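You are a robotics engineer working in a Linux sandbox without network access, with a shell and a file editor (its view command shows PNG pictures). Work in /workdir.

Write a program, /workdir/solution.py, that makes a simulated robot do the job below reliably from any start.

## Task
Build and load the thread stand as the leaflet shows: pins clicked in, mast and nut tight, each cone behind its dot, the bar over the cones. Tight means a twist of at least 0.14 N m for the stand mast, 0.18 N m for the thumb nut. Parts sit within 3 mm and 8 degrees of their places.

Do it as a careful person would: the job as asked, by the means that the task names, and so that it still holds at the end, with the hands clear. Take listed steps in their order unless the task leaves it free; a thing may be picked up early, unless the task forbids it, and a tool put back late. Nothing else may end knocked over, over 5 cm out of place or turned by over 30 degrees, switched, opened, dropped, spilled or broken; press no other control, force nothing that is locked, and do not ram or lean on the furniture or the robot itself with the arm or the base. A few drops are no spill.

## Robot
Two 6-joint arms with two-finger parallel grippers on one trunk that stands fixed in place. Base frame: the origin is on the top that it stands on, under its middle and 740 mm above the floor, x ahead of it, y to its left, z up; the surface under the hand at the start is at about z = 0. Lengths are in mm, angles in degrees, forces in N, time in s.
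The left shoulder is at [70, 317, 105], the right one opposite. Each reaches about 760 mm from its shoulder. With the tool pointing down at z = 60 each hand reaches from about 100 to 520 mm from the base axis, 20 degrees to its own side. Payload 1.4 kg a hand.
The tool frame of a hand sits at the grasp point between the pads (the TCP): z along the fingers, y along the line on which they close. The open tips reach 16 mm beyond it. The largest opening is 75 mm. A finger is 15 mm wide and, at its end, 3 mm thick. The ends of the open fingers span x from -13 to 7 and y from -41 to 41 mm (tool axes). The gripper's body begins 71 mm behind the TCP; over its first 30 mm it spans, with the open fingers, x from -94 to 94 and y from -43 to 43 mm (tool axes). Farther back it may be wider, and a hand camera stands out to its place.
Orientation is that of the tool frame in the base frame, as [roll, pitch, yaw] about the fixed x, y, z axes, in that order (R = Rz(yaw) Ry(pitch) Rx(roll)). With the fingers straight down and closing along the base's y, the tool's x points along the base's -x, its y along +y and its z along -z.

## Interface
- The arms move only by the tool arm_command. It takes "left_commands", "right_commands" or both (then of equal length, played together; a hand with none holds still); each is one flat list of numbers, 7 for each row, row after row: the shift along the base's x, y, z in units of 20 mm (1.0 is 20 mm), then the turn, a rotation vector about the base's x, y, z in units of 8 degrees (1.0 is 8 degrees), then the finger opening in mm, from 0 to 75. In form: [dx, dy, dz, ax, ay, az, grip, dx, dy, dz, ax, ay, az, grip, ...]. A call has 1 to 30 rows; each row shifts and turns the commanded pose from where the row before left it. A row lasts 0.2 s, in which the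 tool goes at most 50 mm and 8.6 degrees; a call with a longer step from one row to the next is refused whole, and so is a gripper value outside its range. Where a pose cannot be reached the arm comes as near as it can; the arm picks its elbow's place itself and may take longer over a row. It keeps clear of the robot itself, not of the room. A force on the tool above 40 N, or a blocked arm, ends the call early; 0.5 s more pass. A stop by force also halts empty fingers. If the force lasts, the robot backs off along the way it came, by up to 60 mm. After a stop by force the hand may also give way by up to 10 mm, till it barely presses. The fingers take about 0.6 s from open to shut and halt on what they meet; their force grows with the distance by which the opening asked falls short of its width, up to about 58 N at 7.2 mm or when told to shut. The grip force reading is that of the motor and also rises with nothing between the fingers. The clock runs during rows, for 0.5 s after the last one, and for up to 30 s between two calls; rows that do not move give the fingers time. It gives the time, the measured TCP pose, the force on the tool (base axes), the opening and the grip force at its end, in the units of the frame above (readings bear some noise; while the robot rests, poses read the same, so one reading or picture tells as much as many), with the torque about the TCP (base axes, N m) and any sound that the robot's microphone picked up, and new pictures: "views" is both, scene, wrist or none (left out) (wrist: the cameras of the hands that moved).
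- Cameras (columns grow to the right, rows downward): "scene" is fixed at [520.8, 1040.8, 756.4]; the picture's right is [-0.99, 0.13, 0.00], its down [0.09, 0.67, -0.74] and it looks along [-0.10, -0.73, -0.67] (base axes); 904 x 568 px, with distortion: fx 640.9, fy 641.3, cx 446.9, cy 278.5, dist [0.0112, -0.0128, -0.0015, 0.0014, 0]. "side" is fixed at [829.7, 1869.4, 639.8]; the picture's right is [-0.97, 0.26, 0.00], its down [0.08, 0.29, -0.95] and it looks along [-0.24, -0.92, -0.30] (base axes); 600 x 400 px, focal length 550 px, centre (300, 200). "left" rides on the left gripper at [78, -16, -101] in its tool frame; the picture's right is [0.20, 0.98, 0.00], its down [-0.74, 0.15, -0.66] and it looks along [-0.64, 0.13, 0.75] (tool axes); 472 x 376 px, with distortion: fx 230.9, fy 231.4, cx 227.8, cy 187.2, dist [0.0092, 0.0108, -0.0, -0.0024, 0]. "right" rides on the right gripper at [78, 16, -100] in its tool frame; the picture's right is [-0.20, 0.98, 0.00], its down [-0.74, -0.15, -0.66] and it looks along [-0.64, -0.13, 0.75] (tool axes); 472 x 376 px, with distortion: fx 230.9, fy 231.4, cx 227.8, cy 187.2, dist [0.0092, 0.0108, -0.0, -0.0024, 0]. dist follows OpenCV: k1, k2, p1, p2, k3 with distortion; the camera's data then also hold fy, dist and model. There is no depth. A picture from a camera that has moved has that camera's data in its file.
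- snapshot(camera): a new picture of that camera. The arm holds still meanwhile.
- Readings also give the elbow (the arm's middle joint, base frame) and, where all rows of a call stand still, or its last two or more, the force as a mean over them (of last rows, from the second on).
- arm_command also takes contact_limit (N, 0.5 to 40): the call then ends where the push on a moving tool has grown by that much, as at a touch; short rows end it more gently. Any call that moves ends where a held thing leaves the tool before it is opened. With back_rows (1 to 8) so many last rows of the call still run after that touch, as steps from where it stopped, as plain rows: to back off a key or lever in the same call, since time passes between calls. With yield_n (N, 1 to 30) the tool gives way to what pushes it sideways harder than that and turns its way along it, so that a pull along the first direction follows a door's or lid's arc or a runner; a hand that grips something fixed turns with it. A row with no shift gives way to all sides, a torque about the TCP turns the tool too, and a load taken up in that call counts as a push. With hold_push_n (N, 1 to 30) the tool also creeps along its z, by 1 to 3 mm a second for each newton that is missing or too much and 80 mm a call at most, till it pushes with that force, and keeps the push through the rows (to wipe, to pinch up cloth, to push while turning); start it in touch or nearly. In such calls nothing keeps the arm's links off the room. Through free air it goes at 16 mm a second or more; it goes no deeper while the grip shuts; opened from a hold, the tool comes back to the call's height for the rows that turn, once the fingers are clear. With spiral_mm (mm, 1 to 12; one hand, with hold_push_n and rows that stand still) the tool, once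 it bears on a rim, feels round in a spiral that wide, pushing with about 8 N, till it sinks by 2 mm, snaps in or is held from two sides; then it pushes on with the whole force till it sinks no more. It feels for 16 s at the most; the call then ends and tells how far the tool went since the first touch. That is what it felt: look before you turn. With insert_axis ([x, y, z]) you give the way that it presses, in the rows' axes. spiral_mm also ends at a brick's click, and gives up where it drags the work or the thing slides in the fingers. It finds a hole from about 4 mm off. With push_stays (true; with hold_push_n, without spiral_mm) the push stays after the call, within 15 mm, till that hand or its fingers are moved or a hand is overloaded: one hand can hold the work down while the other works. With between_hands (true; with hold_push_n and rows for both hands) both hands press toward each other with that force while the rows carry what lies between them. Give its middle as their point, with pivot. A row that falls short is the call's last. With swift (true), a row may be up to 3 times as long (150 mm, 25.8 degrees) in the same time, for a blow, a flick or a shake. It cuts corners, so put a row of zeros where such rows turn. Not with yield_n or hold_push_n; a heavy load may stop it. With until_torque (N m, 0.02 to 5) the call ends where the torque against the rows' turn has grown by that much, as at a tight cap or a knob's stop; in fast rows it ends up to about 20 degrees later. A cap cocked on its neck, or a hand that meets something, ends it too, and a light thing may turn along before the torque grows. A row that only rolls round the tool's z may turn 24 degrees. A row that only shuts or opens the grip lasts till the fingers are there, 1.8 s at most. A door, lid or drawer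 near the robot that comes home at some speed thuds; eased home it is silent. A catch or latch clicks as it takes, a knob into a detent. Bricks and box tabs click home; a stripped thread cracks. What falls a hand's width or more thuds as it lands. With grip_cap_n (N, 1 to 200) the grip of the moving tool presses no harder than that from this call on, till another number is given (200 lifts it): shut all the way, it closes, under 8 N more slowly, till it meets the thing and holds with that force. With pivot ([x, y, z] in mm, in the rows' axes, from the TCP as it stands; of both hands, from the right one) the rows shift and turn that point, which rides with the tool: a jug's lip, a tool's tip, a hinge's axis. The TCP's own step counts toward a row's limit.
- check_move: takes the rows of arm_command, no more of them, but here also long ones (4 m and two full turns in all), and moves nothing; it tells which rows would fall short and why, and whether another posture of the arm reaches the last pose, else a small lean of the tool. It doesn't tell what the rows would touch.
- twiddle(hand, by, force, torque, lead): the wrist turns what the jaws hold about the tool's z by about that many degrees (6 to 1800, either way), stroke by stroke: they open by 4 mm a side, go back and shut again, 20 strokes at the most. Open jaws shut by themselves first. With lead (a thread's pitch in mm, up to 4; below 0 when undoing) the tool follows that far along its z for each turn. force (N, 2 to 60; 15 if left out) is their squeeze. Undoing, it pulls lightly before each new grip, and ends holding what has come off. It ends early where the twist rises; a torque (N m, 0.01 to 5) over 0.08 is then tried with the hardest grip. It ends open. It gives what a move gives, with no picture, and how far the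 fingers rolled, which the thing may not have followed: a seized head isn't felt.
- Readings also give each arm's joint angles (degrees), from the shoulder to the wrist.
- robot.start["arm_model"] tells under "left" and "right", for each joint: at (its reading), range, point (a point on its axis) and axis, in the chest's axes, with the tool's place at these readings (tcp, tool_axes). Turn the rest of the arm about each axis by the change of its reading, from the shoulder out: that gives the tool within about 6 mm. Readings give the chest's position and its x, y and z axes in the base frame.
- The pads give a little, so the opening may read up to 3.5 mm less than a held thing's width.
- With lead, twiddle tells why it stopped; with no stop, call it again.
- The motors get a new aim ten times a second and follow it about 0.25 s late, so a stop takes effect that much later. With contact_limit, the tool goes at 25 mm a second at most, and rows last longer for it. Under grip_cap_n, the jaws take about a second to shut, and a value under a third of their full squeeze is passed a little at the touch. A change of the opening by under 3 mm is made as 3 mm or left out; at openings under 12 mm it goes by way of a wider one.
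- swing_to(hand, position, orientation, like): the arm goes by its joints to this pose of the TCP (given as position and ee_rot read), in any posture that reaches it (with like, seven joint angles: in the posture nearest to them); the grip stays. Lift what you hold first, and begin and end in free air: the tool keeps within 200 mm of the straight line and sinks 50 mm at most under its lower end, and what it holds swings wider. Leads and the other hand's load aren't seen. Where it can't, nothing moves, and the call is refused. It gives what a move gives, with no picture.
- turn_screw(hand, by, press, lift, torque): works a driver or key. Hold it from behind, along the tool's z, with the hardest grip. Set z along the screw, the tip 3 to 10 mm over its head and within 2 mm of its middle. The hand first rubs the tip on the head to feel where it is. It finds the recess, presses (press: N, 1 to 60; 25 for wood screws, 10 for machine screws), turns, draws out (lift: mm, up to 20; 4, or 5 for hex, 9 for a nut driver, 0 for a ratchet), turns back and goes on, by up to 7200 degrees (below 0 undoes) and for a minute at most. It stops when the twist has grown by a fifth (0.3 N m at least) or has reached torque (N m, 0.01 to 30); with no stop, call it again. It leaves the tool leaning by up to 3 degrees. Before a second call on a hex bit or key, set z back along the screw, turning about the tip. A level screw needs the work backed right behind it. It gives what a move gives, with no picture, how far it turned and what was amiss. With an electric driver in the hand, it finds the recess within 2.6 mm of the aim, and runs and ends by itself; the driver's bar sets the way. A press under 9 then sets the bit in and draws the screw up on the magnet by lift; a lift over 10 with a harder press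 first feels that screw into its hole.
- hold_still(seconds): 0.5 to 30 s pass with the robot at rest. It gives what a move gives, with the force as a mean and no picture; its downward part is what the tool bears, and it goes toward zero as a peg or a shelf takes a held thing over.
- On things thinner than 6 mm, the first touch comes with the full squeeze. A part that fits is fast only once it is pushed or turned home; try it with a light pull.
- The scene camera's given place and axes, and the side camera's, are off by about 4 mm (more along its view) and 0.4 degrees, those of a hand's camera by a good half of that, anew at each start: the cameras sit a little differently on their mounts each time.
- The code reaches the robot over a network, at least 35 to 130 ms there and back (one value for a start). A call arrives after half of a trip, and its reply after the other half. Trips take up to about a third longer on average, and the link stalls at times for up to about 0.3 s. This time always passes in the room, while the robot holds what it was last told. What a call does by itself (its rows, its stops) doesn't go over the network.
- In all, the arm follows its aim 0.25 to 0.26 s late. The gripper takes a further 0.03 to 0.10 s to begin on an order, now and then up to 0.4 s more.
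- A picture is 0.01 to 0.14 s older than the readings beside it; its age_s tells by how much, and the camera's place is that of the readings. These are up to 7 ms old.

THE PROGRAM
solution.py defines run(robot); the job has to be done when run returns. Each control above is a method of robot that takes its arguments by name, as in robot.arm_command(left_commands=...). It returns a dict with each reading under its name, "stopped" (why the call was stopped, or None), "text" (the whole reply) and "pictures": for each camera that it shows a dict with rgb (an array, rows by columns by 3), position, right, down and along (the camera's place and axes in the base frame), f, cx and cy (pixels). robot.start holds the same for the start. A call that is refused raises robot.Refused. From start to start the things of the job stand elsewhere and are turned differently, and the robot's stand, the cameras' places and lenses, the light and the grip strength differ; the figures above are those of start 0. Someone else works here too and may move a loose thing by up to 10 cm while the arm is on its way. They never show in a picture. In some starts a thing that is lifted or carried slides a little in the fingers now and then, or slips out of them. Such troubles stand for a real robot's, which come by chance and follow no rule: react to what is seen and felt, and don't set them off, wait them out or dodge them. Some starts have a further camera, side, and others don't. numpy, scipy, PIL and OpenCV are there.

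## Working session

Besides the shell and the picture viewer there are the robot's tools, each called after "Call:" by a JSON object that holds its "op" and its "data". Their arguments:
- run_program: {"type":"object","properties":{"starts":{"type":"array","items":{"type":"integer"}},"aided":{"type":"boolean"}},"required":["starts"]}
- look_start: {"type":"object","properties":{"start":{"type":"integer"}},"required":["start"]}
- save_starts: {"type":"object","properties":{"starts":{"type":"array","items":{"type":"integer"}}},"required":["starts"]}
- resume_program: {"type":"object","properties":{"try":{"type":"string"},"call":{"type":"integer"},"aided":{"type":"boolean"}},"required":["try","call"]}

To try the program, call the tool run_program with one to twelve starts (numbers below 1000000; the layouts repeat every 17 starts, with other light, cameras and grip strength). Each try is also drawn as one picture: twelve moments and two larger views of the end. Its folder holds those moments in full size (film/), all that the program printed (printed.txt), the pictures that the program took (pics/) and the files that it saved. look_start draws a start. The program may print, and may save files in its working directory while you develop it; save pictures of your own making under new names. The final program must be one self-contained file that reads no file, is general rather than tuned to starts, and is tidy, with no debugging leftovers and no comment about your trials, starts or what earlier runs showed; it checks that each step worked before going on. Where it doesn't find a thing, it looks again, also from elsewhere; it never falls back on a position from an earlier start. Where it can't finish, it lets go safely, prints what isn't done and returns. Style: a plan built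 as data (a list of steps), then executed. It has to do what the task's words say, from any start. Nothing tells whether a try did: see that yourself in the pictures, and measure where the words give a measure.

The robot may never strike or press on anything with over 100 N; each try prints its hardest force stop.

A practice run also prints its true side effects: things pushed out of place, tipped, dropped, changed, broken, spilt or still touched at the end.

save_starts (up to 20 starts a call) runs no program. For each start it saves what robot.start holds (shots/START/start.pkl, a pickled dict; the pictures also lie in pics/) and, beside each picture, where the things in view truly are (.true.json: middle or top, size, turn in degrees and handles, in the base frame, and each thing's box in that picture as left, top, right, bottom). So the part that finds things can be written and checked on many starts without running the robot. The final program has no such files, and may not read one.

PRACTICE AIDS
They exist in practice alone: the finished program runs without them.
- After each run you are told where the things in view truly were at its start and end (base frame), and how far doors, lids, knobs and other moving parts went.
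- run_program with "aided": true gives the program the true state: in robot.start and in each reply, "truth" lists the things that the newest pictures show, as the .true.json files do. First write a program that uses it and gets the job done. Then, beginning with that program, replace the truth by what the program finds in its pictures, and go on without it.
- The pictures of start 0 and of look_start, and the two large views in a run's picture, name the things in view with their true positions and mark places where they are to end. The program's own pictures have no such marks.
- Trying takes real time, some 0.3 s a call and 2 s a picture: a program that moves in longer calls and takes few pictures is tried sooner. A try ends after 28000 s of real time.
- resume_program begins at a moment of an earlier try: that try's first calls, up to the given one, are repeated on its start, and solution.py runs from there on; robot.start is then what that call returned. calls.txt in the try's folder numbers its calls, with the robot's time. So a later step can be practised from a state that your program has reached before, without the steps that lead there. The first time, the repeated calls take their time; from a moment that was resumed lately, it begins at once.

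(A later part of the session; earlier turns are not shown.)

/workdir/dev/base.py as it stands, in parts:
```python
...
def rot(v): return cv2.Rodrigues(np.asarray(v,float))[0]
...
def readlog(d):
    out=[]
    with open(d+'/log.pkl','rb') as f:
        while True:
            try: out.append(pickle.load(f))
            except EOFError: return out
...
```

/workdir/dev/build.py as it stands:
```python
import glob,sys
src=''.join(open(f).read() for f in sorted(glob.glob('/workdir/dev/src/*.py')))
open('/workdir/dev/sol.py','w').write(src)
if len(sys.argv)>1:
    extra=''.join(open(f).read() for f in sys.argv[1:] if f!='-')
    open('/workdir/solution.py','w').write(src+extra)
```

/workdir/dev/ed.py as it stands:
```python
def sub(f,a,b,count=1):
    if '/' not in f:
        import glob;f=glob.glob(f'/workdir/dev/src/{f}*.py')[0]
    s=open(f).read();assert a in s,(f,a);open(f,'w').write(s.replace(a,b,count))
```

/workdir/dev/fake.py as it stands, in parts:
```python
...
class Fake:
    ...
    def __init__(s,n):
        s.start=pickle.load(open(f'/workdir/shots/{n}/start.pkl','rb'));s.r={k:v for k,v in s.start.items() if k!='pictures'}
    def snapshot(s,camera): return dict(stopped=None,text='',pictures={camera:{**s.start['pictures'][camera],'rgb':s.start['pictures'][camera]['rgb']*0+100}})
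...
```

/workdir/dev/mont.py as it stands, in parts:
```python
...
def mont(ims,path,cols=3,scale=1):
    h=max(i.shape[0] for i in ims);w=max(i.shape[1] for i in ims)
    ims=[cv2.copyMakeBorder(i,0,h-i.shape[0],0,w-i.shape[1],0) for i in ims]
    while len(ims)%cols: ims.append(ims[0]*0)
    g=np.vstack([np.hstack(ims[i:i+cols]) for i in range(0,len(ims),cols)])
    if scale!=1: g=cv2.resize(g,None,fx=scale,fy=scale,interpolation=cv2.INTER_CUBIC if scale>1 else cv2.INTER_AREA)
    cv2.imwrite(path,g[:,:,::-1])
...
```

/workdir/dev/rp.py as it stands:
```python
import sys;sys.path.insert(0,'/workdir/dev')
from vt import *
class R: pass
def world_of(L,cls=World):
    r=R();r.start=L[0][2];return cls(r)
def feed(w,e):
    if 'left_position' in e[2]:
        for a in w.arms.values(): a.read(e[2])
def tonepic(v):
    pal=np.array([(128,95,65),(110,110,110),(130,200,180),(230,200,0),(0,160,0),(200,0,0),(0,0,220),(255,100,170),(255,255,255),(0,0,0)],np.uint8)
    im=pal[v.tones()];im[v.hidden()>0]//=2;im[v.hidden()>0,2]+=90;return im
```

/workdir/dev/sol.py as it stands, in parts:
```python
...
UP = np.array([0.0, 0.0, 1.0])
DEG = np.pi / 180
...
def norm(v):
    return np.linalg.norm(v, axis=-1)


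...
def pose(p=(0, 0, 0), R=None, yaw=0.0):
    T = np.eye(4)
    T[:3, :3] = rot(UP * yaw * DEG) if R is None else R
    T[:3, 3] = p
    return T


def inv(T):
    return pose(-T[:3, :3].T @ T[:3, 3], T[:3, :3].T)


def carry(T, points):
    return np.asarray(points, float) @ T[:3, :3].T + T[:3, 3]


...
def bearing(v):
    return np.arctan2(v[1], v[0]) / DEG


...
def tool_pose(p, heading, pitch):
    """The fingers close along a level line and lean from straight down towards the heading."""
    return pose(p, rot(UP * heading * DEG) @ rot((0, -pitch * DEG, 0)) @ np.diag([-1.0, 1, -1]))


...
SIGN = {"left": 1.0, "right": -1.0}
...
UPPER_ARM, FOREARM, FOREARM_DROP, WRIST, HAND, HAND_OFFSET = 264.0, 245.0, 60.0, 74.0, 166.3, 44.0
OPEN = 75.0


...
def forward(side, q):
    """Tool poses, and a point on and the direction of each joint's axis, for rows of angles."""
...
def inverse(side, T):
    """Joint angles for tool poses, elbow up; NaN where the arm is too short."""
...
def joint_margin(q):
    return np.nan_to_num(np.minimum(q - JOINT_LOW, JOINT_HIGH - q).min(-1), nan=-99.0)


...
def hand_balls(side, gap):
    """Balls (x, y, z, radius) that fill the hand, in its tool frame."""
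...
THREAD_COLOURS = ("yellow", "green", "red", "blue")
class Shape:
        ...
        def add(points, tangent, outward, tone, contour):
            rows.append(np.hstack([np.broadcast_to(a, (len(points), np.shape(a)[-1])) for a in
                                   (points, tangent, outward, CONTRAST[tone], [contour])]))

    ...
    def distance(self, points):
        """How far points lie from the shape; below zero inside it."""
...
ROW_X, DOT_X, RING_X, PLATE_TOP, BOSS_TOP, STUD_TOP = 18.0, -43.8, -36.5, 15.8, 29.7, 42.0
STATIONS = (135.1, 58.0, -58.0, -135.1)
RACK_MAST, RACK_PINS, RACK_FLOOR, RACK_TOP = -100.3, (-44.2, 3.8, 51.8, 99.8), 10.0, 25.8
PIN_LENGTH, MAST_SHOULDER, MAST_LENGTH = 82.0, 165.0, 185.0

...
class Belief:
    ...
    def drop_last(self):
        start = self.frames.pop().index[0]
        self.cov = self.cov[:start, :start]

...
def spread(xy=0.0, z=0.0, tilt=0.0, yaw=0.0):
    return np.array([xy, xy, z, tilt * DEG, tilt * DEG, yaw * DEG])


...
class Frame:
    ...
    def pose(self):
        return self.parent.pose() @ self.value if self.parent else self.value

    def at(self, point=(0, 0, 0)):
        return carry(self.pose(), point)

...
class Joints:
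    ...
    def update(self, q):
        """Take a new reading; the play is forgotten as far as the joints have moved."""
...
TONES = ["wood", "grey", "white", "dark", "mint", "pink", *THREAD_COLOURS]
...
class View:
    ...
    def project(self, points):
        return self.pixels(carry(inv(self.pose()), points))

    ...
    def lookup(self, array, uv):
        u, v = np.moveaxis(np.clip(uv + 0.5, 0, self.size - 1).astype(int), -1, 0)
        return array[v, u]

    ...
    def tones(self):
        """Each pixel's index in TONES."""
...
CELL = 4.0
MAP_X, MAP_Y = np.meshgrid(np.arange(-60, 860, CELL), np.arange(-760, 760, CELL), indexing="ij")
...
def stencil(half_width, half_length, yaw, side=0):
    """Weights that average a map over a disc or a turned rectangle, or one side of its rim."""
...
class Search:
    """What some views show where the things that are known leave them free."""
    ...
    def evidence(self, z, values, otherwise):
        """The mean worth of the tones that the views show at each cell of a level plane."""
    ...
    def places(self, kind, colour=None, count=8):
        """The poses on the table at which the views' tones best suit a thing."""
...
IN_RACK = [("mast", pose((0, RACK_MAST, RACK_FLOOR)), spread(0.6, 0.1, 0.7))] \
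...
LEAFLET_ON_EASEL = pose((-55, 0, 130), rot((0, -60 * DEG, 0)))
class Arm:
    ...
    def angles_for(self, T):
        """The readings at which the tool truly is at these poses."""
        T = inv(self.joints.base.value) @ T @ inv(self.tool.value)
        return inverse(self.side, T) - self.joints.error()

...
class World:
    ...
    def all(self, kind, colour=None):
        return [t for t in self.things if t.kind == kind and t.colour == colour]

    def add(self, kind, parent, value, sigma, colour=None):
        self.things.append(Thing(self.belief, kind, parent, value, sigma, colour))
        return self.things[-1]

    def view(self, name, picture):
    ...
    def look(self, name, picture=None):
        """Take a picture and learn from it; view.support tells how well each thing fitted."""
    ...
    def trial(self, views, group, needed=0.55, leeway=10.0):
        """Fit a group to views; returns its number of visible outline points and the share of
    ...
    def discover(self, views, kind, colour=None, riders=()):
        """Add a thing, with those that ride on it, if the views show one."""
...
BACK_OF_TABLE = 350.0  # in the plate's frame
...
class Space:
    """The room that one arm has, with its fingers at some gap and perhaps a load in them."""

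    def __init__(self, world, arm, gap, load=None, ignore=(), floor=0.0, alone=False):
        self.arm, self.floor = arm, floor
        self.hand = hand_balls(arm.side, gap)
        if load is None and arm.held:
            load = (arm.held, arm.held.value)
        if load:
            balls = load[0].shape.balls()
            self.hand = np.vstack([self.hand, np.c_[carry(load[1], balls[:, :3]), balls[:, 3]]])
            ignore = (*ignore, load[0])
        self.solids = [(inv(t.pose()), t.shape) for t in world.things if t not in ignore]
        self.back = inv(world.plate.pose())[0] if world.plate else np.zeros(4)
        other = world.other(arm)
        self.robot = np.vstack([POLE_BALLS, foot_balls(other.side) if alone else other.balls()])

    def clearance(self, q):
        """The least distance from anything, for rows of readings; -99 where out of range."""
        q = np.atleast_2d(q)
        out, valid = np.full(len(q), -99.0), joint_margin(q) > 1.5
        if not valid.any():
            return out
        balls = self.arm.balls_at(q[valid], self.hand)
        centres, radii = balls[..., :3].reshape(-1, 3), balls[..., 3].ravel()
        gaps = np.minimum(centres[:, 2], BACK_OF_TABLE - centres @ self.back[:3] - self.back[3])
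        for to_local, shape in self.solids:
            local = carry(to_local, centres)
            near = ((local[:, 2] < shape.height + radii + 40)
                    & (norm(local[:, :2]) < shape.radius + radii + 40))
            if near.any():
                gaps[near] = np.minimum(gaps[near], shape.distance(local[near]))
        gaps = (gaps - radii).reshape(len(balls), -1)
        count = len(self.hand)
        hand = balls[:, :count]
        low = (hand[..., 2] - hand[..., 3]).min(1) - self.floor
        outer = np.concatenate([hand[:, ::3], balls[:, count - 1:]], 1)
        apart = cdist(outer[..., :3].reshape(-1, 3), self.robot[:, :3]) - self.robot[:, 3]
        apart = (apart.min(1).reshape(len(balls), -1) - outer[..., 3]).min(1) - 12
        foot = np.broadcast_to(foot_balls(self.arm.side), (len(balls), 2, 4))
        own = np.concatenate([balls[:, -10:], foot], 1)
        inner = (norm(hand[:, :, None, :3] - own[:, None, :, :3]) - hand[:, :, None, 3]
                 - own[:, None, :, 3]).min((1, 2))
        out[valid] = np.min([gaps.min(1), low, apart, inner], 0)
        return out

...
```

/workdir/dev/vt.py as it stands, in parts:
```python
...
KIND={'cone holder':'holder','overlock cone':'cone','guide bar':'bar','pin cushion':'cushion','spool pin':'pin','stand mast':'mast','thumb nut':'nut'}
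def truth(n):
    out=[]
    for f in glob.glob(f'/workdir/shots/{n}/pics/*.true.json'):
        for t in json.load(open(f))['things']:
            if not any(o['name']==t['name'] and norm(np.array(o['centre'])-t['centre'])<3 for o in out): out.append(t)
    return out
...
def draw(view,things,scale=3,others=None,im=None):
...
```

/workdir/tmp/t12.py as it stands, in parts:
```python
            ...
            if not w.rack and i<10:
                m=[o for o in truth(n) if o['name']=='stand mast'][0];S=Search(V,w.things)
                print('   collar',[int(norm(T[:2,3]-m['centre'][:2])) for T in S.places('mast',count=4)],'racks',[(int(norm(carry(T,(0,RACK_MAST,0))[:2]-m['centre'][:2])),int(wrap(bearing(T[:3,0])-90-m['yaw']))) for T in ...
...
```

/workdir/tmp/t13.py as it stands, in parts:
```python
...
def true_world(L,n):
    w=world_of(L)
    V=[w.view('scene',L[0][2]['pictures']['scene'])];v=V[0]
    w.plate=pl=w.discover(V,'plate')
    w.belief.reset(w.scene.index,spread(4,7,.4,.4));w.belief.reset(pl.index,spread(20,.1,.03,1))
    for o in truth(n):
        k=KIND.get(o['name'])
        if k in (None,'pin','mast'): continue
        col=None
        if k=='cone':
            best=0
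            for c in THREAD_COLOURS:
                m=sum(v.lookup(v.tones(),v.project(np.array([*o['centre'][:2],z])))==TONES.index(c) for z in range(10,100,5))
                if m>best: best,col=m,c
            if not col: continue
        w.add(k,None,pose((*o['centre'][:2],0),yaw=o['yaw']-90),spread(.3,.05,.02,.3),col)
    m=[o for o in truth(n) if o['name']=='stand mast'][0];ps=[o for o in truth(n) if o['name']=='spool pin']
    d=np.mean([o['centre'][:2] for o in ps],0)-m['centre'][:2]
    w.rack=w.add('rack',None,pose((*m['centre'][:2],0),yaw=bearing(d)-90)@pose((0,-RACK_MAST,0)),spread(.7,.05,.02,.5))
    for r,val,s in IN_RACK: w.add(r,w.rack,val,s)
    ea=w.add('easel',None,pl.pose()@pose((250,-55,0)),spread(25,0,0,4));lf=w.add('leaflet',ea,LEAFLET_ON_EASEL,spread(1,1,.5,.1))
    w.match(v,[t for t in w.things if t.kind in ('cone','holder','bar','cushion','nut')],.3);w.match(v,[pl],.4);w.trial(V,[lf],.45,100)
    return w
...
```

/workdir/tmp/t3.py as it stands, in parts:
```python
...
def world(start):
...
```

```bash
cd /workdir && cat > tmp/t17.py <<'EOF'
import sys;sys.path.insert(0,'/workdir/dev')
from rp import *
ims=[]
for n in (14,4,9):
    L=readlog(f'runs/005_start{n}');w=world_of(L);print('start',n)
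    V=[w.view('scene',L[0][2]['pictures']['scene'])]
    w.plate=pl=w.discover(V,'plate')
    ea=w.add('easel',w.table,pl.pose()@pose((250,-55,0)),spread(25,0,0,4));lf=w.add('leaflet',ea,LEAFLET_ON_EASEL,spread(1,1,.5,.1))
    w.trial(V,[lf],.45,100)
    H=np.array([o['centre'][:2] for o in truth(n) if o['name']=='cone holder'])
    for i,e in enumerate(L[1:10],1):
        feed(w,e)
        for c,p in e[2].get('pictures',{}).items():
            v=w.look(c,p);v.raw=p['rgb'];V.append(v)
            print(i,c,[(int(norm(H-T[:2,3]).min())) for T in Search(V,w.things).places('holder')])
            if c=='scene':
              for h in H:
                t=w.add('holder',w.table,pose((*h,0)),spread(10));s=w.trial(V,[t]);print('   ',h,s)
                u=v.project(t.at((0,0,20))).astype(int);im=draw(v,[t],6)[max(0,u[1]*6-130):u[1]*6+130,max(0,u[0]*6-130):u[0]*6+130];ims.append(im)
                w.things.pop();w.belief.drop_last()
mont(ims,'tmp/m.png',4)
EOF
OMP_NUM_THREADS=1 python3 tmp/t17.py
```

```text
start 14
3 scene [81, 211, 243, 786, 756, 711, 186, 622]
    [197.  -9.] (78, np.float64(0.8589743589743589))
    [125. 165.] (80, np.float64(0.875))
    [437.  69.] (82, np.float64(0.9024390243902439))
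    [609. 137.] (78, np.float64(0.8589743589743589))
5 left [7, 81, 211, 243, 786, 756, 711, 186]
7 right [11, 81, 211, 8, 243, 786, 756, 711]
9 left [7, 8, 211, 243, 786, 756, 711, 186]
start 4
3 scene [13, 710, 679, 641, 603, 565, 491, 444]
    [141. -79.] (76, np.float64(0.9210526315789473))
    [437. 373.] (53, np.float64(0.9433962264150944))
    [619. 176.] (52, np.float64(1.0))
    [158. 258.] (78, np.float64(0.9102564102564102))
5 left [11, 273, 175, 217, 9, 338, 362, 153]
7 right [4, 273, 217, 9, 338, 175, 362, 710]
9 right [4, 273, 9, 217, 338, 175, 362, 710]
start 9
3 scene [376, 461, 290, 339, 555, 245, 14, 415]
    [170. -14.] (90, np.float64(0.7555555555555555))
    [503. 288.] (51, np.float64(0.7058823529411765))
    [547. 112.] (46, np.float64(0.7608695652173914))
    [453. 207.] (45, np.float64(0.8222222222222222))
5 left [376, 10, 339, 14, 415, 270, 288, 10]
7 right [376, 8, 339, 14, 415, 288, 5, 270]
9 left [5, 376, 5, 339, 415, 8, 288, 270]
```

View /workdir/tmp/m.png

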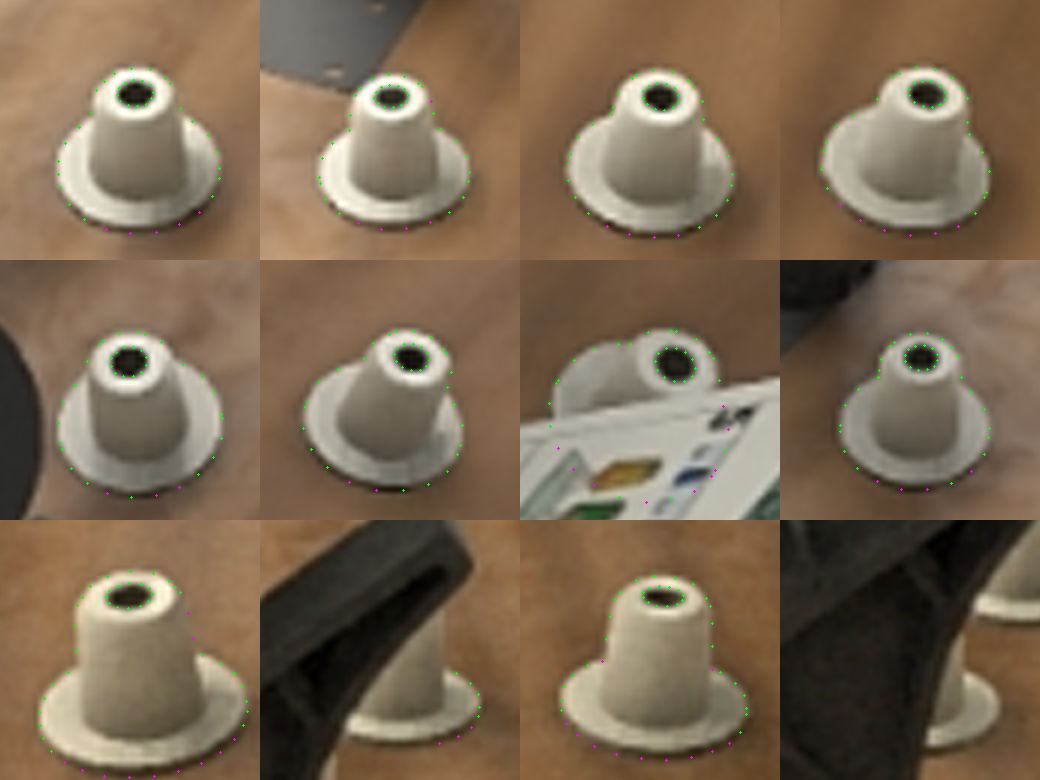

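```bash
cd /workdir && cat > tmp/t18.py <<'EOF'
import sys;sys.path.insert(0,'/workdir/dev')
from rp import *
ims=[]
for n in (14,9):
    L=readlog(f'runs/005_start{n}');w=world_of(L)
    for e in L[1:4]: feed(w,e)
    v=w.view('scene',L[3][2]['pictures']['scene']);print(w.gains['scene'])
    im=tonepic(v)
    for k,T in enumerate(Search([v],[]).places('holder')): cv2.putText(im,str(k),tuple(v.project(T[:3,3]).astype(int).tolist()),0,.7,(255,0,255),2)
    ims+=[v.image.clip(0,255).astype(np.uint8),im]
mont(ims,'tmp/m.png',2,.9)
EOF
sed -i 's/pal=np.array.*/pal=np.array([(128,95,65),(110,110,110),(255,255,255),(0,0,0),(130,200,180),(255,100,170),(230,200,0),(0,160,0),(200,0,0),(0,0,220)],np.uint8)/' dev/rp.py; OMP_NUM_THREADS=1 python3 tmp/t18.py
```

```text
[0.9  0.88 0.85]
[1.   0.99 1.01]
```

View /workdir/tmp/m.png

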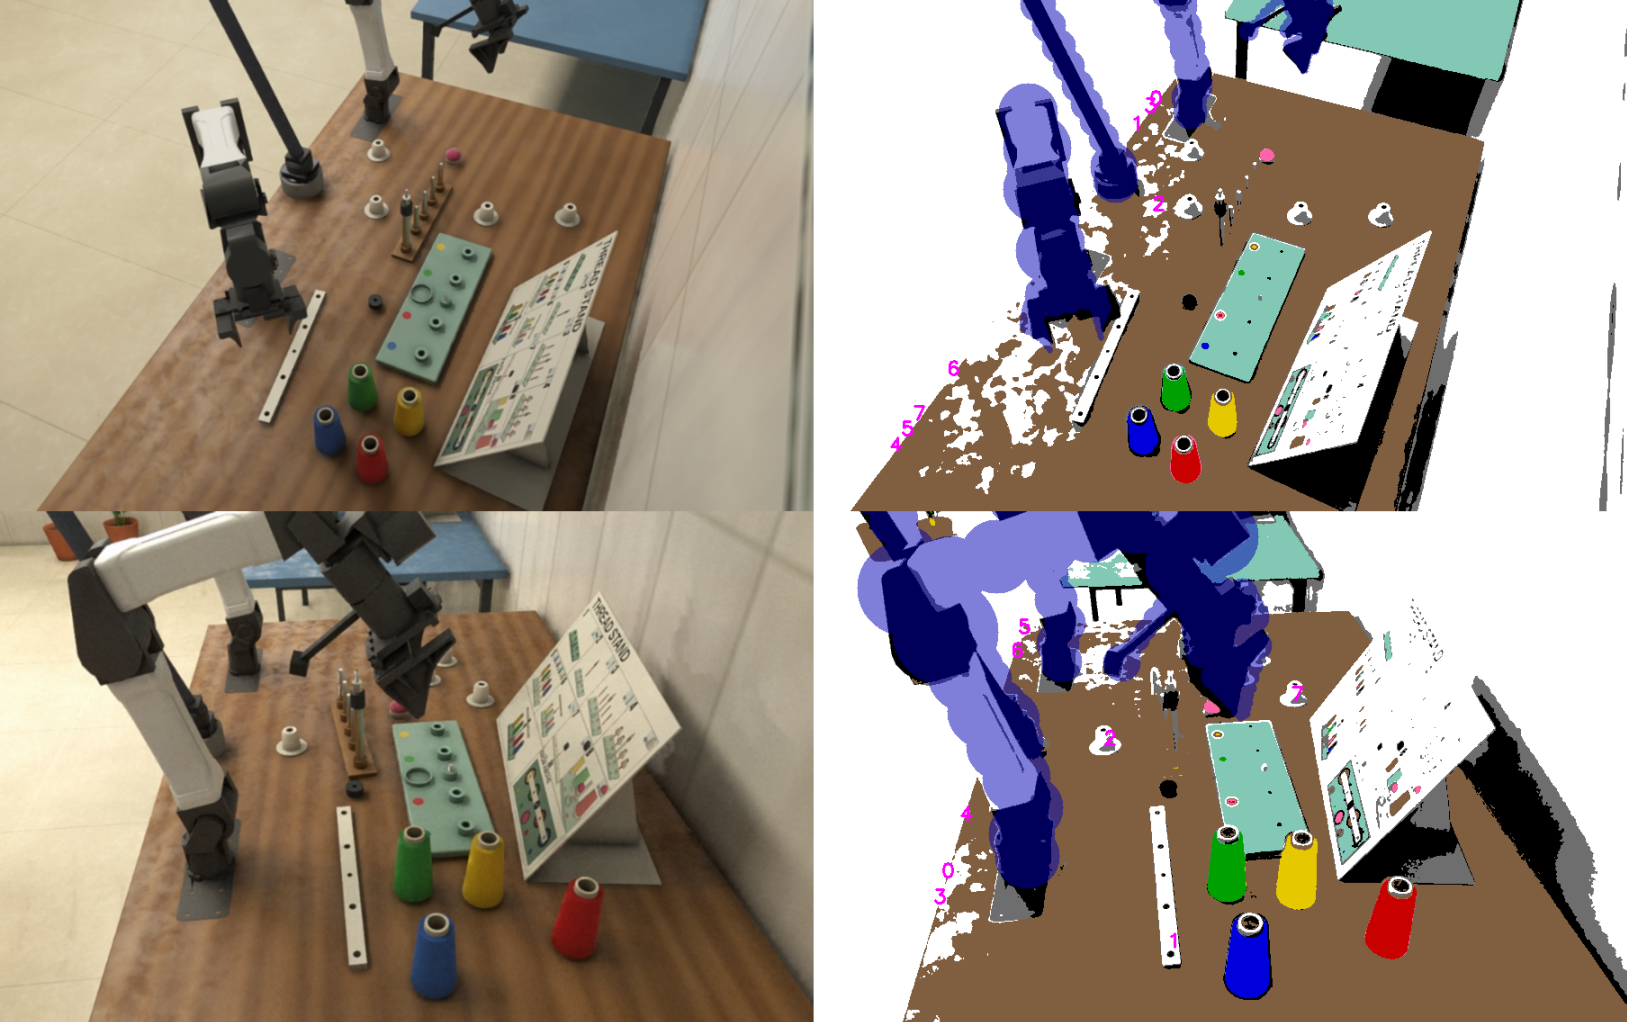

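```bash
cd /workdir && python3 - <<'EOF'
import sys;sys.path.insert(0,'dev')
from ed import sub
sub('40','''HUES = [("wood", 0.28, -0.35), ("grey", 0, 0), ("grey", 0.08, -0.17), ("mint", -0.22, -0.06),
        ("yellow", 0.15, -1.2), ("green", -0.8, -0.7), ("red", 1.3, 0), ("blue", -0.5, 0.6),
        ("blue", -0.25, 0.4), ("pink", 0.65, 0.22)]''','''HUES = [("wood", 0.28, -0.35), ("wood", 0.19, -0.2), ("grey", 0, 0), ("grey", 0.07, -0.17),
        ("mint", -0.22, -0.06), ("yellow", 0.15, -1.2), ("green", -0.8, -0.7), ("red", 1.3, 0),
        ("blue", -0.5, 0.6), ("blue", -0.25, 0.4), ("pink", 0.65, 0.22)]''')
sub('45','''        layers = [self.evidence(z, {tone: 1, "wood": -1}, -0.2) for z, *_ in cuts]''','''        worth = {tone: 1, "wood": -1, "grey": 0.7 if tone == "white" else 0.2}
        layers = [self.evidence(z, worth, -0.2) for z, *_ in cuts]''')
sub('45','''        for yaw in range(0, 180, 3 if cuts[0][2] else 90):''','''        for yaw in range(0, 180, 3) if rim[2] else [0]:''')
sub('45','''            outer = np.minimum(*(cv2.filter2D(ground, -1, stencil(*rim[1:], yaw, side))
                                 for side in (-1, 1)))
            merit = np.where(inner > 0.1, inner + 0.7 * outer, -9)''','''            sides = [cv2.filter2D(ground, -1, stencil(*rim[1:], yaw + turn, True))
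                     for turn in range(0, 360, 180 if rim[2] else 90)]
            outer = np.min(sides, 0) + np.mean(sides, 0)
            merit = np.where((inner > 0.1) & (MAP_X > -20), inner + 0.4 * outer, -9)''')
sub('45','def stencil(half_width, half_length, yaw, side=0):','def stencil(half_width, half_length, yaw, rim=False):')
sub('45','(side * across > 0) if side else','(across > 0) if rim else')
sub('45','np.arange(-60, 860, CELL)','np.arange(-80, 880, CELL)')
sub('50','poses[:4])','poses[:5])')
EOF
sed -i '/print(.   collar/d' tmp/t12.py
python3 dev/build.py;OMP_NUM_THREADS=1 python3 tmp/t12.py 0 1 2 4 > tmp/o1 & OMP_NUM_THREADS=1 python3 tmp/t12.py 6 8 9 14 15 > tmp/o2; wait; cat tmp/o1 tmp/o2 | grep -v "+ bad:$" | sed 's/(.yellow.*blue.), array.*//'
```

```text
start 0
  3 s 1609 0.93 0.1 2.7 + rac mas hol hol hol hol con con con con bar nut cus bad:
 mas1 pin2 pin1 pin1 pin1 hol2 hol2 hol2 hol1 con1 con1 con2 con1 bar1 nut1 cus2 [] (
start 1
  3 s 1579 0.90 0.1 3.0 + rac mas hol hol hol con con con con bar nut cus bad:
  5 l 822 0.83 0.5 0.5 + hol bad: hol31/0.1
  9 l 1145 0.82 0.2 0.0 + bad: pin31/0.4
 mas3 pin2 pin2 pin2 pin1 hol2 hol2 hol1 con4 con3 con4 con4 bar3 nut3 cus2 hol2 [] (
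start 2
  3 s 859 0.96 0.0 3.5 + hol hol hol con con con con bar cus bad:
  5 l 700 0.92 0.4 2.7 + hol bad:
  7 r 909 0.86 0.3 0.8 + rac mas nut bad:
  21 s 743 0.90 0.2 0.0 + bad: hol23/0.0
 hol3 hol2 hol3 con3 con3 con3 con3 bar3 cus3 hol3 mas3 pin3 pin3 pin3 pin3 nut2 [] (
start 4
  3 s 1443 0.89 0.1 3.8 + rac mas hol hol hol con con con con bar nut bad: bar112/0.4
  5 l 788 0.95 0.5 0.9 + hol bad:
  7 r 1009 0.89 0.4 0.8 + cus bad: cus22/0.1
 mas1 pin2 pin1 pin1 pin1 hol2 hol1 hol2 con1 con1 con2 con2 bar2 nut1 hol2 cus1 [] (
start 6
  3 s 1041 0.90 0.0 3.6 + rac mas hol hol hol hol con con con con bar nut cus bad: cus26/0.0
  20 s 1080 0.87 0.2 0.0 + bad: hol23/0.4
 mas2 pin2 pin3 pin3 pin3 hol2 hol3 hol4 hol3 con0 con2 con1 con1 bar2 nut2 cus2 [] (
start 8
  3 s 815 0.94 0.0 3.3 + hol hol hol con con con con bar cus bad:
  5 l 889 0.93 0.3 2.1 + rac mas hol nut bad:
 hol1 hol2 hol2 con2 con2 con2 con2 bar3 cus2 mas3 pin2 pin2 pin2 pin2 hol1 nut2 [] (
start 9
  3 s 1674 0.87 0.1 4.0 + rac mas hol hol hol con con con con bar nut bad: hol51/0.3 hol51/0.2 hol54/0.2
  7 r 811 0.86 0.3 1.0 + hol bad:
  9 l 1132 0.89 0.2 0.5 + cus bad:
  15 l 470 0.90 0.2 0.0 + bad: lea47/0.4
  20 s 1490 0.90 0.2 0.0 + bad: hol36/0.2
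 mas2 pin2 pin2 pin2 pin3 hol1 hol2 hol2 con2 con2 con2 con2 bar2 nut2 hol1 cus2 [] (
start 14
  3 s 1408 0.92 0.1 3.5 + rac mas hol hol hol hol con con con con nut cus bad: cus30/0.2
  5 l 921 0.86 0.4 1.7 + bar bad:
 mas3 pin2 pin2 pin3 pin2 hol3 hol3 hol2 hol4 con3 con3 con3 con3 nut2 cus3 bar3 [] (
start 15
  3 s 874 0.89 0.0 3.4 + rac mas hol con con con con nut cus bad: cus25/0.1
  5 l 820 0.91 0.4 1.9 + hol bar bad:
  7 r 877 0.89 0.4 0.9 + hol bad:
  9 l 1123 0.87 0.2 0.3 + hol bad:
 mas1 pin2 pin1 pin2 pin2 hol2 con2 con1 con2 con2 nut1 cus2 hol1 bar2 hol3 hol2 [] (
```

```bash
cd /workdir && cat >> dev/rp.py <<'EOF'
def aims(L):
    """yield (i, side, aim q, read q, joint torque) from a log, tracking the commanded pose"""
    w=world_of(L);C={s:forward(s,w.arms[s].q)[0][0] for s in SIGN}
    for i,e in enumerate(L[1:],1):
        if 'left_position' not in e[2]: continue
        feed(w,e)
        for s in SIGN:
            rows=e[1].get(s+'_commands')
            if rows is None: continue
            for r in np.reshape(rows,(-1,7)): C[s]=pose(C[s][:3,3]+20*r[:3],rot(r[3:6]*8*DEG)@C[s][:3,:3])
            a=w.arms[s];T,P,A=[x[0] for x in forward(s,a.q)]
            tau=np.cross(A,T[:3,3]-P)@a.force/1000+A@a.torque
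            if e[2]['stopped'] or 'out of reach' in e[2]['text']: C[s]=T;continue
            yield i,s,inverse(s,C[s])[0],a.q,tau
EOF
cat > tmp/t19.py <<'EOF'
import sys;sys.path.insert(0,'/workdir/dev')
from rp import *
for runs in (['005_start0','005_start1'],['005_start2','005_start4'],['005_start8','005_start9'],['004_start1']):
    D=[(a-q,t) for r in runs for i,s,a,q,t in aims(readlog('runs/'+r))];E=np.array([d[0] for d in D]);Tq=np.array([d[1] for d in D])
    print(runs,len(E))
    for j in range(6):
        k=np.polyfit(E[:,j]*DEG,Tq[:,j],1);print('  ',j+1,k,'lag sd %.2f mean %.2f'%(E[:,j].std(),E[:,j].mean()),'res %.3f'%np.std(Tq[:,j]-np.polyval(k,E[:,j]*DEG)),'tau sd %.2f'%Tq[:,j].std())
EOF
OMP_NUM_THREADS=1 python3 tmp/t19.py; python3 -c "
import sys;sys.path.insert(0,'dev')
from base import *
L=readlog('runs/005_start1');print(L[4][2]['text'])"
```

```text
['005_start0', '005_start1'] 21
   1 [-12.88  -0.05] lag sd 0.28 mean 0.12 res 0.181 tau sd 0.19
   2 [38.14  0.09] lag sd 0.51 mean 0.01 res 0.446 tau sd 0.56
   3 [-59.78   0.  ] lag sd 0.66 mean -0.08 res 0.835 tau sd 1.08
   4 [-23.23   0.09] lag sd 0.49 mean -0.02 res 0.711 tau sd 0.74
   5 [0.95 0.02] lag sd 0.38 mean 0.02 res 0.115 tau sd 0.11
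   6 [-4.39 -0.02] lag sd 0.39 mean 0.02 res 0.060 tau sd 0.07
['005_start2', '005_start4'] 22
   1 [-14.4    0.03] lag sd 0.37 mean 0.14 res 0.249 tau sd 0.27
   2 [23.37  0.08] lag sd 0.53 mean 0.05 res 0.388 tau sd 0.44
   3 [-36.24  -0.  ] lag sd 0.58 mean -0.10 res 0.884 tau sd 0.96
   4 [-25.71   0.07] lag sd 0.48 mean 0.05 res 0.629 tau sd 0.66
   5 [3.74 0.02] lag sd 0.47 mean 0.05 res 0.170 tau sd 0.17
   6 [-4.77  0.02] lag sd 0.43 mean 0.04 res 0.057 tau sd 0.07
['005_start8', '005_start9'] 21
   1 [-27.69  -0.03] lag sd 0.32 mean 0.07 res 0.172 tau sd 0.23
   2 [26.92  0.03] lag sd 0.45 mean -0.10 res 0.222 tau sd 0.31
   3 [-66.14  -0.  ] lag sd 0.48 mean 0.04 res 0.476 tau sd 0.73
   4 [-23.39   0.06] lag sd 0.39 mean 0.12 res 0.461 tau sd 0.49
   5 [1.33 0.04] lag sd 0.34 mean 0.09 res 0.128 tau sd 0.13
   6 [-3.96 -0.  ] lag sd 0.33 mean 0.01 res 0.056 tau sd 0.06
['004_start1'] 35
   1 [-17.8   -0.03] lag sd 0.34 mean 0.14 res 0.252 tau sd 0.27
   2 [29.87  0.04] lag sd 0.64 mean 0.14 res 0.368 tau sd 0.50
   3 [-69.7    0.09] lag sd 0.74 mean -0.10 res 0.697 tau sd 1.14
   4 [20.76  0.03] lag sd 0.84 mean 0.25 res 0.634 tau sd 0.70
   5 [-0.68  0.03] lag sd 0.42 mean 0.06 res 0.146 tau sd 0.15
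   6 [-3.45 -0.02] lag sd 0.66 mean -0.34 res 0.054 tau sd 0.07
t: 9.5
left_position: [292.6, 56.2, 257.2]
left_ee_rot: [179.6, 27.6, 128.8]
left_force: [-1.3, 2.2, -2.2]
left_torque: [-0.02, -0.02, -0.02]
left_finger_gap: 74.9
left_gripper_force: 0.0
left_joint angles: [45.9, 5.3, 0.0, 69.4, 77.7, 87.9, -4.7]
left_elbow: [91.1, 267.9, 368.0]
right_position: [353.2, -295.6, 266.2]
right_ee_rot: [179.8, 35.1, -179.3]
right_force: [1.4, 0.6, 1.6]
right_torque: [0.03, -0.04, 0.02]
right_finger_gap: 74.9
right_gripper_force: 0.1
right_joint angles: [0.8, -10.6, 0.0, 85.1, 70.5, 89.9, 0.1]
right_elbow: [30.9, -300.0, 364.0]
left joints allow a turn about the tool's z of: [110.0, -130.0]
chest position: [0.0, -0.0, 105.0]
chest axes: [[1.0, 0.0, 0.0], [0.0, 1.0, 0.0], [0.0, 0.0, 1.0]]
```

```bash
cd /workdir && python3 - <<'EOF'
import sys;sys.path.insert(0,'dev')
from ed import sub
sub('60','''    """The room that one arm has, with its fingers at some gap and perhaps a load in them."""

    def __init__(self, world, arm, gap, load=None, ignore=(), floor=0.0, alone=False):
        self.arm, self.floor = arm, floor
        self.hand = hand_balls(arm.side, gap)
        if load is None and arm.held:
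            load = (arm.held, arm.held.value)
        if load:
            balls = load[0].shape.balls()
            self.hand = np.vstack([self.hand, np.c_[carry(load[1], balls[:, :3]), balls[:, 3]]])
            ignore = (*ignore, load[0])
        self.solids = [(inv(t.pose()), t.shape) for t in world.things if t not in ignore]
''','''    """The room that one arm has with its fingers at some gap. With work (a thing and a pose for it),
    the empty hand is at that thing, and its fingertips may come close to what lies under it."""

    def __init__(self, world, arm, gap, floor=0.0, alone=False, work=None):
        self.arm, self.floor = arm, floor
        self.hand, poses = hand_balls(arm.side, gap), {t: t.pose() for t in world.things}
        if work:
            poses.update([work])
        elif arm.held:
            balls = arm.held.shape.balls()
            balls[:, :3] = carry(arm.held.value, balls[:, :3])
            self.hand = np.vstack([self.hand, balls])
            del poses[arm.held]
        self.slack = np.r_[(self.hand[:, 2] > -10) * 9.0 * bool(work), np.zeros(LINK_BALLS)]
        self.solids = [(inv(T), t.shape, bool(work) and t.shape.distance(
            carry(inv(T), [work[1][:3, 3]]))[0] < 15) for t, T in poses.items()]
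''')
sub('60','''        gaps = np.minimum(centres[:, 2], BACK_OF_TABLE - centres @ self.back[:3] - self.back[3])
        for to_local, shape in self.solids:''','''        slack = np.tile(self.slack, len(balls))
        gaps = np.minimum(centres[:, 2] + slack,
                          BACK_OF_TABLE - centres @ self.back[:3] - self.back[3])
        for to_local, shape, under in self.solids:''')
sub('60','np.minimum(gaps[near], shape.distance(local[near]))','np.minimum(gaps[near], shape.distance(local[near]) + under * slack[near])')
sub('60','''        low = (hand[..., 2] - hand[..., 3]).min(1) - self.floor
''','''        low = (hand[..., 2] - hand[..., 3] + self.slack[:count]).min(1) - self.floor
''')
sub('10','OPEN = 75.0\n','OPEN, LINK_BALLS = 75.0, 14\n')
sub('20','''PIN_LENGTH, MAST_SHOULDER, MAST_LENGTH = 82.0, 165.0, 185.0''','''PIN_LENGTH, MAST_SHOULDER, MAST_LENGTH = 82.0, 165.0, 185.0''')
EOF
cat > dev/src/70_grasp.py <<'EOF'
# ---------------------------------------------------------------- choosing how to hold things

@dataclass(frozen=True)
class Grip:
    """How a kind of thing is held."""
    height: float  # of the TCP above the thing's foot
    width: float  # of the thing between the pads
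    squeeze: float
    lean: float  # the preferred angle between the fingers and the thing's axis
    spins: tuple = tuple(range(0, 360, 10))  # directions, in the thing's frame, to reach along

    @property
    def gap(self):
        return min(self.width + 28, OPEN)

    def tool(self, spin, lean):
        """The tool's pose in the thing's frame."""
        return tool_pose((0, 0, self.height), spin, lean)


GRIPS = {"mast": Grip(134, 24, 200, 25), "pin": Grip(60, 12, 200, 15),
         "holder": Grip(26, 31, 30, 15), "cone": Grip(80, 44, 25, 20),
         "bar": Grip(20, 22, 200, 30, (90, 270)), "nut": Grip(20.5, 29, 200, 35),
         "cushion": Grip(24, 38, 25, 35)}
LEANS = np.arange(5, 56, 5.0)
GOOD_ENOUGH = 0.0


@dataclass
class Reach:
    """One way for an arm to have a thing in hand at some place."""
    merit: float
    arm: Arm = None
    lean: float = 0.0
    spin: float = 0.0
    standoff: np.ndarray = None  # from where the open hand comes, and whither it leaves


NO_REACH = Reach(-99.0)


def ease(q):
    """A penalty, zero or less, for postures near the arm's limits or with a much bent wrist."""
    q = np.nan_to_num(q)
    return -(0.8 * (12 - joint_margin(q)).clip(0) + 0.25 * (40 - q[..., 2]).clip(0)
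             + 0.05 * np.abs(q[..., 4] - 90) + 0.02 * np.abs(q[..., 5]))


def reaches(world, arm, thing, T, rise, leans=LEANS, sweep=0):
    """For each lean, the best reach at a thing at T. The thing comes or leaves straight up by rise,
    and is turned by sweep to either side."""
    grip = GRIPS[thing.kind]
    space = Space(world, arm, grip.gap, alone=True, work=(thing, T))
    options = list(itertools.product(leans, grip.spins))
    tools = np.array([T @ grip.tool(spin, lean) for lean, spin in options])
    merit = np.where(tools[:, 0, 0] ** 2 + tools[:, 1, 0] ** 2 > -1, 99.0, -99.0)

    def worth(poses):
        out, live = np.full(len(poses), -99.0), merit > -20
        q = arm.angles_for(poses[live])
        room = space.clearance(q)
        out[live] = np.where(room < 3, -99, 3 * (room - 9).clip(None, 0) + 0.5 * room.clip(9, 22)
                             + ease(q))
        return out

    def moved(by):
        out = tools.copy()
        out[:, :3, 3] += by
        return out

    for turn in {0, sweep, -sweep, sweep / 2, -sweep / 2}:
        merit = np.minimum(merit, worth(T @ pose(yaw=turn) @ inv(T) @ tools))
    for part in (1, 0.5):
        merit = np.minimum(merit, worth(moved(part * rise * UP)) + 3)
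    top = max(carry(T, piece)[:, 2].max() for piece in thing.shape.hulls)
    ways = [np.outer(top + 40 - tools[:, 2, 3], UP),
            np.cross(UP, tools[:, :3, 1]) * (grip.width / 2 + 45) + 25 * UP]
    exits = [np.min([worth(moved(part * way)) + 4 * part for part in (1, 0.7, 0.35)], 0) - 2 * k
             for k, way in enumerate(ways)]
    merit = np.minimum(merit, np.max(exits, 0))
    best = dict.fromkeys(leans, NO_REACH)
    for k, (lean, spin) in enumerate(options):
        if merit[k] > best[lean].merit:
            best[lean] = Reach(merit[k], arm, lean, spin, ways[np.argmax(exits, 0)[k]][k])
    return best


def best_carry(world, thing, source, target):
    """The merit of the best way to take a thing at one (pose, rise, sweep) and have it at another,
    and the two reaches."""
    best = (-99.0, NO_REACH, NO_REACH)
    for arm in world.arms.values():
        takes = reaches(world, arm, thing, *source[:2])
        leans = [lean for lean in LEANS if takes[lean].merit > -20]
        puts = reaches(world, arm, thing, *target[:2], leans, target[2]) if leans else {}
        for lean, put in puts.items():
            merits = takes[lean].merit, put.merit
            merit = min(merits) + 0.2 * max(merits) - 0.12 * abs(lean - GRIPS[thing.kind].lean)
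            if merit > best[0]:
                best = (merit, takes[lean], put)
    return best


EOF
python3 dev/build.py
cat > dev/tw.py <<'EOF'
from rp import *
def layout(n,cls=Mover):
    r=R();r.start=pickle.load(open(f'/workdir/shots/{n}/start.pkl','rb'));w=cls(r)
    V=[w.view('scene',r.start['pictures']['scene'])];v=V[0]
    w.plate=pl=w.discover(V,'plate')
    TR=truth(n)
    for o in TR:
        k=KIND.get(o['name'])
        if k in (None,'pin','mast'): continue
        col=None
        if k=='cone':
            col=max([c for c in THREAD_COLOURS if not w.all('cone',c)],key=lambda c:sum(v.lookup(v.tones(),v.project(np.array([*o['centre'][:2],z])))==TONES.index(c) for z in range(10,100,5)))
        w.add(k,w.table,pose((*o['centre'][:2],0),yaw=o['yaw']-90),spread(.3,.05,.02,.3),col)
    m=[o for o in TR if o['name']=='stand mast'][0];ps=[o for o in TR if o['name']=='spool pin']
    d=np.mean([o['centre'][:2] for o in ps],0)-m['centre'][:2]
    w.rack=w.add('rack',w.table,pose((*m['centre'][:2],0),yaw=bearing(d)-90)@pose((0,-RACK_MAST,0)),spread(.7,.05,.02,.5))
    for r,val,s in IN_RACK: w.add(r,w.rack,val,s)
    ea=w.add('easel',w.table,pl.pose()@pose((250,-55,0)),spread(25,0,0,4));lf=w.add('leaflet',ea,LEAFLET_ON_EASEL,spread(1,1,.5,.1))
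    w.trial(V,[lf],.45,100)
    return w
EOF
cat > tmp/t20.py <<'EOF'
import sys;sys.path.insert(0,'/workdir/dev')
from tw import *
for n in map(int,sys.argv[1:]):
    w=layout(n);P=w.plate.pose();t0=time.time();out=f'{n} y{P[1,3]:.0f}'
    steps=[('mast',None,(ROW_X,0,BOSS_TOP),20,35)]+[('pin',None,(ROW_X,y,16),25,0) for y in STATIONS]+[('holder',None,(ROW_X,y,BOSS_TOP),78,0) for y in STATIONS]+[('cone',c,(ROW_X,y,BOSS_TOP+4),74,0) for y,c in zip(STATIONS,THREAD_COLOURS)]+[('bar',None,(ROW_X,0,195),28,0),('nut',None,(ROW_X,0,205),18,35),('cushion',None,(RING_X,0,16),15,0)]
    done=set()
    for k,c,p,rise,sweep in steps:
        C=[(best_carry(w,t,(t.pose(),30,0),(P@pose(p),rise,sweep)),t) for t in w.all(k,c) if t not in done]
        if not C: out+=f' no-{k}';continue
        (m,a,b),t=max(C,key=lambda x:x[0][0])
        if m>-5: out+=f' {k[:3]}:{a.arm.side[0]}{a.lean:.0f}/{m:.0f}'
        else:
            f=lambda T,r,s:max(x.merit for arm in w.arms.values() for x in reaches(w,arm,t,T,r,sweep=s).values())
            out+=f' {k[:3].upper()}[{m:.0f} {f(t.pose(),30,0):.0f} {f(P@pose(p),rise,sweep):.0f}]'
        done.add(t);t.put(w.plate,pose(p),spread())
    print(out,'%.0fs'%(time.time()-t0),flush=True)
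EOF
OMP_NUM_THREADS=1 python3 tmp/t20.py 0 1 2 3 4 5 6 7 8 > tmp/o1 & OMP_NUM_THREADS=1 python3 tmp/t20.py 9 10 11 12 13 14 15 16 > tmp/o2; wait; cat tmp/o1 tmp/o2
```

```text
0 y199 mas:l25/7 pin:l15/9 pin:l10/6 pin:l10/6 pin:l15/9 hol:l20/8 hol:l10/2 hol:l40/4 hol:l30/7 con:l30/7 con:l20/6 con:r45/6 con:r30/8 BAR[-98 5 -98] nut:l35/7 CUS[-99 -99 6] 9s
1 y-103 mas:r25/7 pin:l15/8 pin:r15/6 pin:r55/3 pin:r25/7 hol:l20/8 hol:r15/7 hol:r40/4 HOL[-99 8 8] con:r30/7 CON[-7 8 7] con:r30/5 con:r20/8 BAR[-98 6 -98] nut:r40/7 cus:r45/7 12s
2 y-151 mas:r25/7 pin:r15/8 pin:r10/7 pin:r5/6 pin:r20/8 hol:l20/8 hol:l40/5 hol:r50/-2 HOL[-98 8 8] con:r25/9 con:r20/-0 con:r30/5 con:r20/8 BAR[-98 4 -99] nut:r35/7 cus:r45/7 12s
3 y-51 mas:r25/7 pin:l15/9 pin:l35/4 pin:r55/4 pin:r25/7 hol:l15/9 hol:l40/5 HOL[-98 8 5] hol:l45/3 con:r40/6 con:l50/4 con:r30/5 con:r20/8 BAR[-98 5 -98] nut:r45/7 cus:r45/6 12s
4 y-105 mas:r25/7 pin:l15/9 pin:r15/6 pin:r55/3 pin:r30/7 hol:l15/9 hol:r15/7 hol:r40/4 HOL[-99 8 8] con:r30/7 con:r25/-3 con:r30/5 con:r20/8 BAR[-98 4 -98] nut:r35/5 cus:l45/5 11s
5 y-104 mas:r25/7 pin:l15/8 pin:r15/6 pin:r55/3 pin:r30/7 hol:l15/9 hol:l40/5 hol:r40/4 HOL[-98 7 8] con:r30/8 CON[-7 8 7] con:r30/5 con:r20/8 BAR[-98 4 -98] nut:r40/7 cus:r45/6 13s
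6 y1 mas:l30/7 pin:l15/9 pin:l50/4 pin:r50/4 pin:r15/8 hol:l15/9 hol:l40/5 HOL[-96 8 6] hol:l40/6 con:r45/6 con:l40/5 con:r30/6 con:r20/8 BAR[-98 6 -98] nut:r40/6 cus:r45/6 12s
7 y-97 mas:r25/7 pin:l15/8 pin:r15/6 pin:r55/3 pin:r25/7 hol:l15/9 hol:l40/5 hol:r50/-2 HOL[-98 8 8] con:r30/8 CON[-7 8 7] con:r30/5 con:r20/8 BAR[-98 4 -98] nut:r40/7 cus:r45/6 12s
8 y13 mas:r30/7 pin:l15/9 pin:l35/4 pin:r50/4 pin:r15/8 hol:l15/9 hol:l40/5 hol:r40/5 hol:l35/4 con:r45/5 con:l40/5 con:r30/6 con:r20/8 BAR[-98 6 -98] nut:r45/6 cus:l45/6 12s
9 y-151 mas:r25/7 pin:l15/9 pin:r10/7 pin:r5/6 pin:r15/8 hol:r15/9 hol:l40/5 hol:r45/2 HOL[-98 8 8] con:r25/9 con:r20/6 con:r30/5 con:r20/8 BAR[-98 4 -99] nut:r35/6 cus:l45/5 13s
10 y-149 mas:r25/7 pin:r15/8 pin:r15/6 pin:r5/5 pin:r15/9 hol:l20/8 hol:r15/7 hol:r40/4 HOL[-98 8 8] con:r25/9 con:r20/-0 con:r35/5 con:r20/8 BAR[-99 6 -99] nut:r35/7 cus:r45/7 14s
11 y-205 mas:r25/7 pin:r15/9 pin:r10/7 pin:r5/6 pin:r15/8 hol:r15/9 hol:r10/7 hol:r35/3 HOL[-98 8 8] con:r20/9 con:r20/6 con:r35/4 con:r20/8 BAR[-98 4 -99] nut:r35/7 cus:r45/7 13s
12 y-102 mas:r25/7 pin:l15/8 pin:r15/6 pin:r10/5 pin:r20/8 hol:l15/9 hol:r15/6 hol:r40/4 HOL[-98 8 8] con:r30/8 CON[-7 8 7] con:r30/5 con:r20/8 BAR[-98 6 -98] no-nut cus:r45/7 12s
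13 y-107 mas:r25/7 pin:l15/8 pin:r15/6 pin:r55/3 pin:r25/7 hol:l15/9 hol:r15/7 hol:r40/4 hol:r45/4 con:r30/8 CON[-7 8 7] con:r30/5 con:r20/8 BAR[-99 6 -98] nut:r40/7 cus:l45/6 13s
14 y-197 mas:r25/7 pin:r20/8 pin:r10/7 pin:r5/6 pin:r15/8 hol:r15/9 hol:r10/7 hol:r35/3 HOL[-99 8 8] con:r20/9 con:r20/6 con:r35/4 con:r20/8 BAR[-98 5 -99] nut:r35/7 cus:r45/7 13s
15 y-89 mas:r25/7 pin:l15/8 pin:r15/6 pin:r10/5 pin:r20/8 hol:l15/9 hol:r15/7 hol:r40/4 hol:r50/1 con:r30/8 con:r25/-3 con:r30/5 con:r20/8 BAR[-98 6 -98] nut:r35/7 cus:r45/6 13s
16 y-104 mas:r25/7 pin:l15/9 pin:r15/6 pin:r55/3 pin:r30/6 hol:l15/9 hol:r15/7 hol:r40/4 HOL[-98 8 8] con:r30/8 con:r25/-3 con:r30/5 con:r20/8 BAR[-98 6 -98] nut:r35/4 cus:l45/6 12s
```

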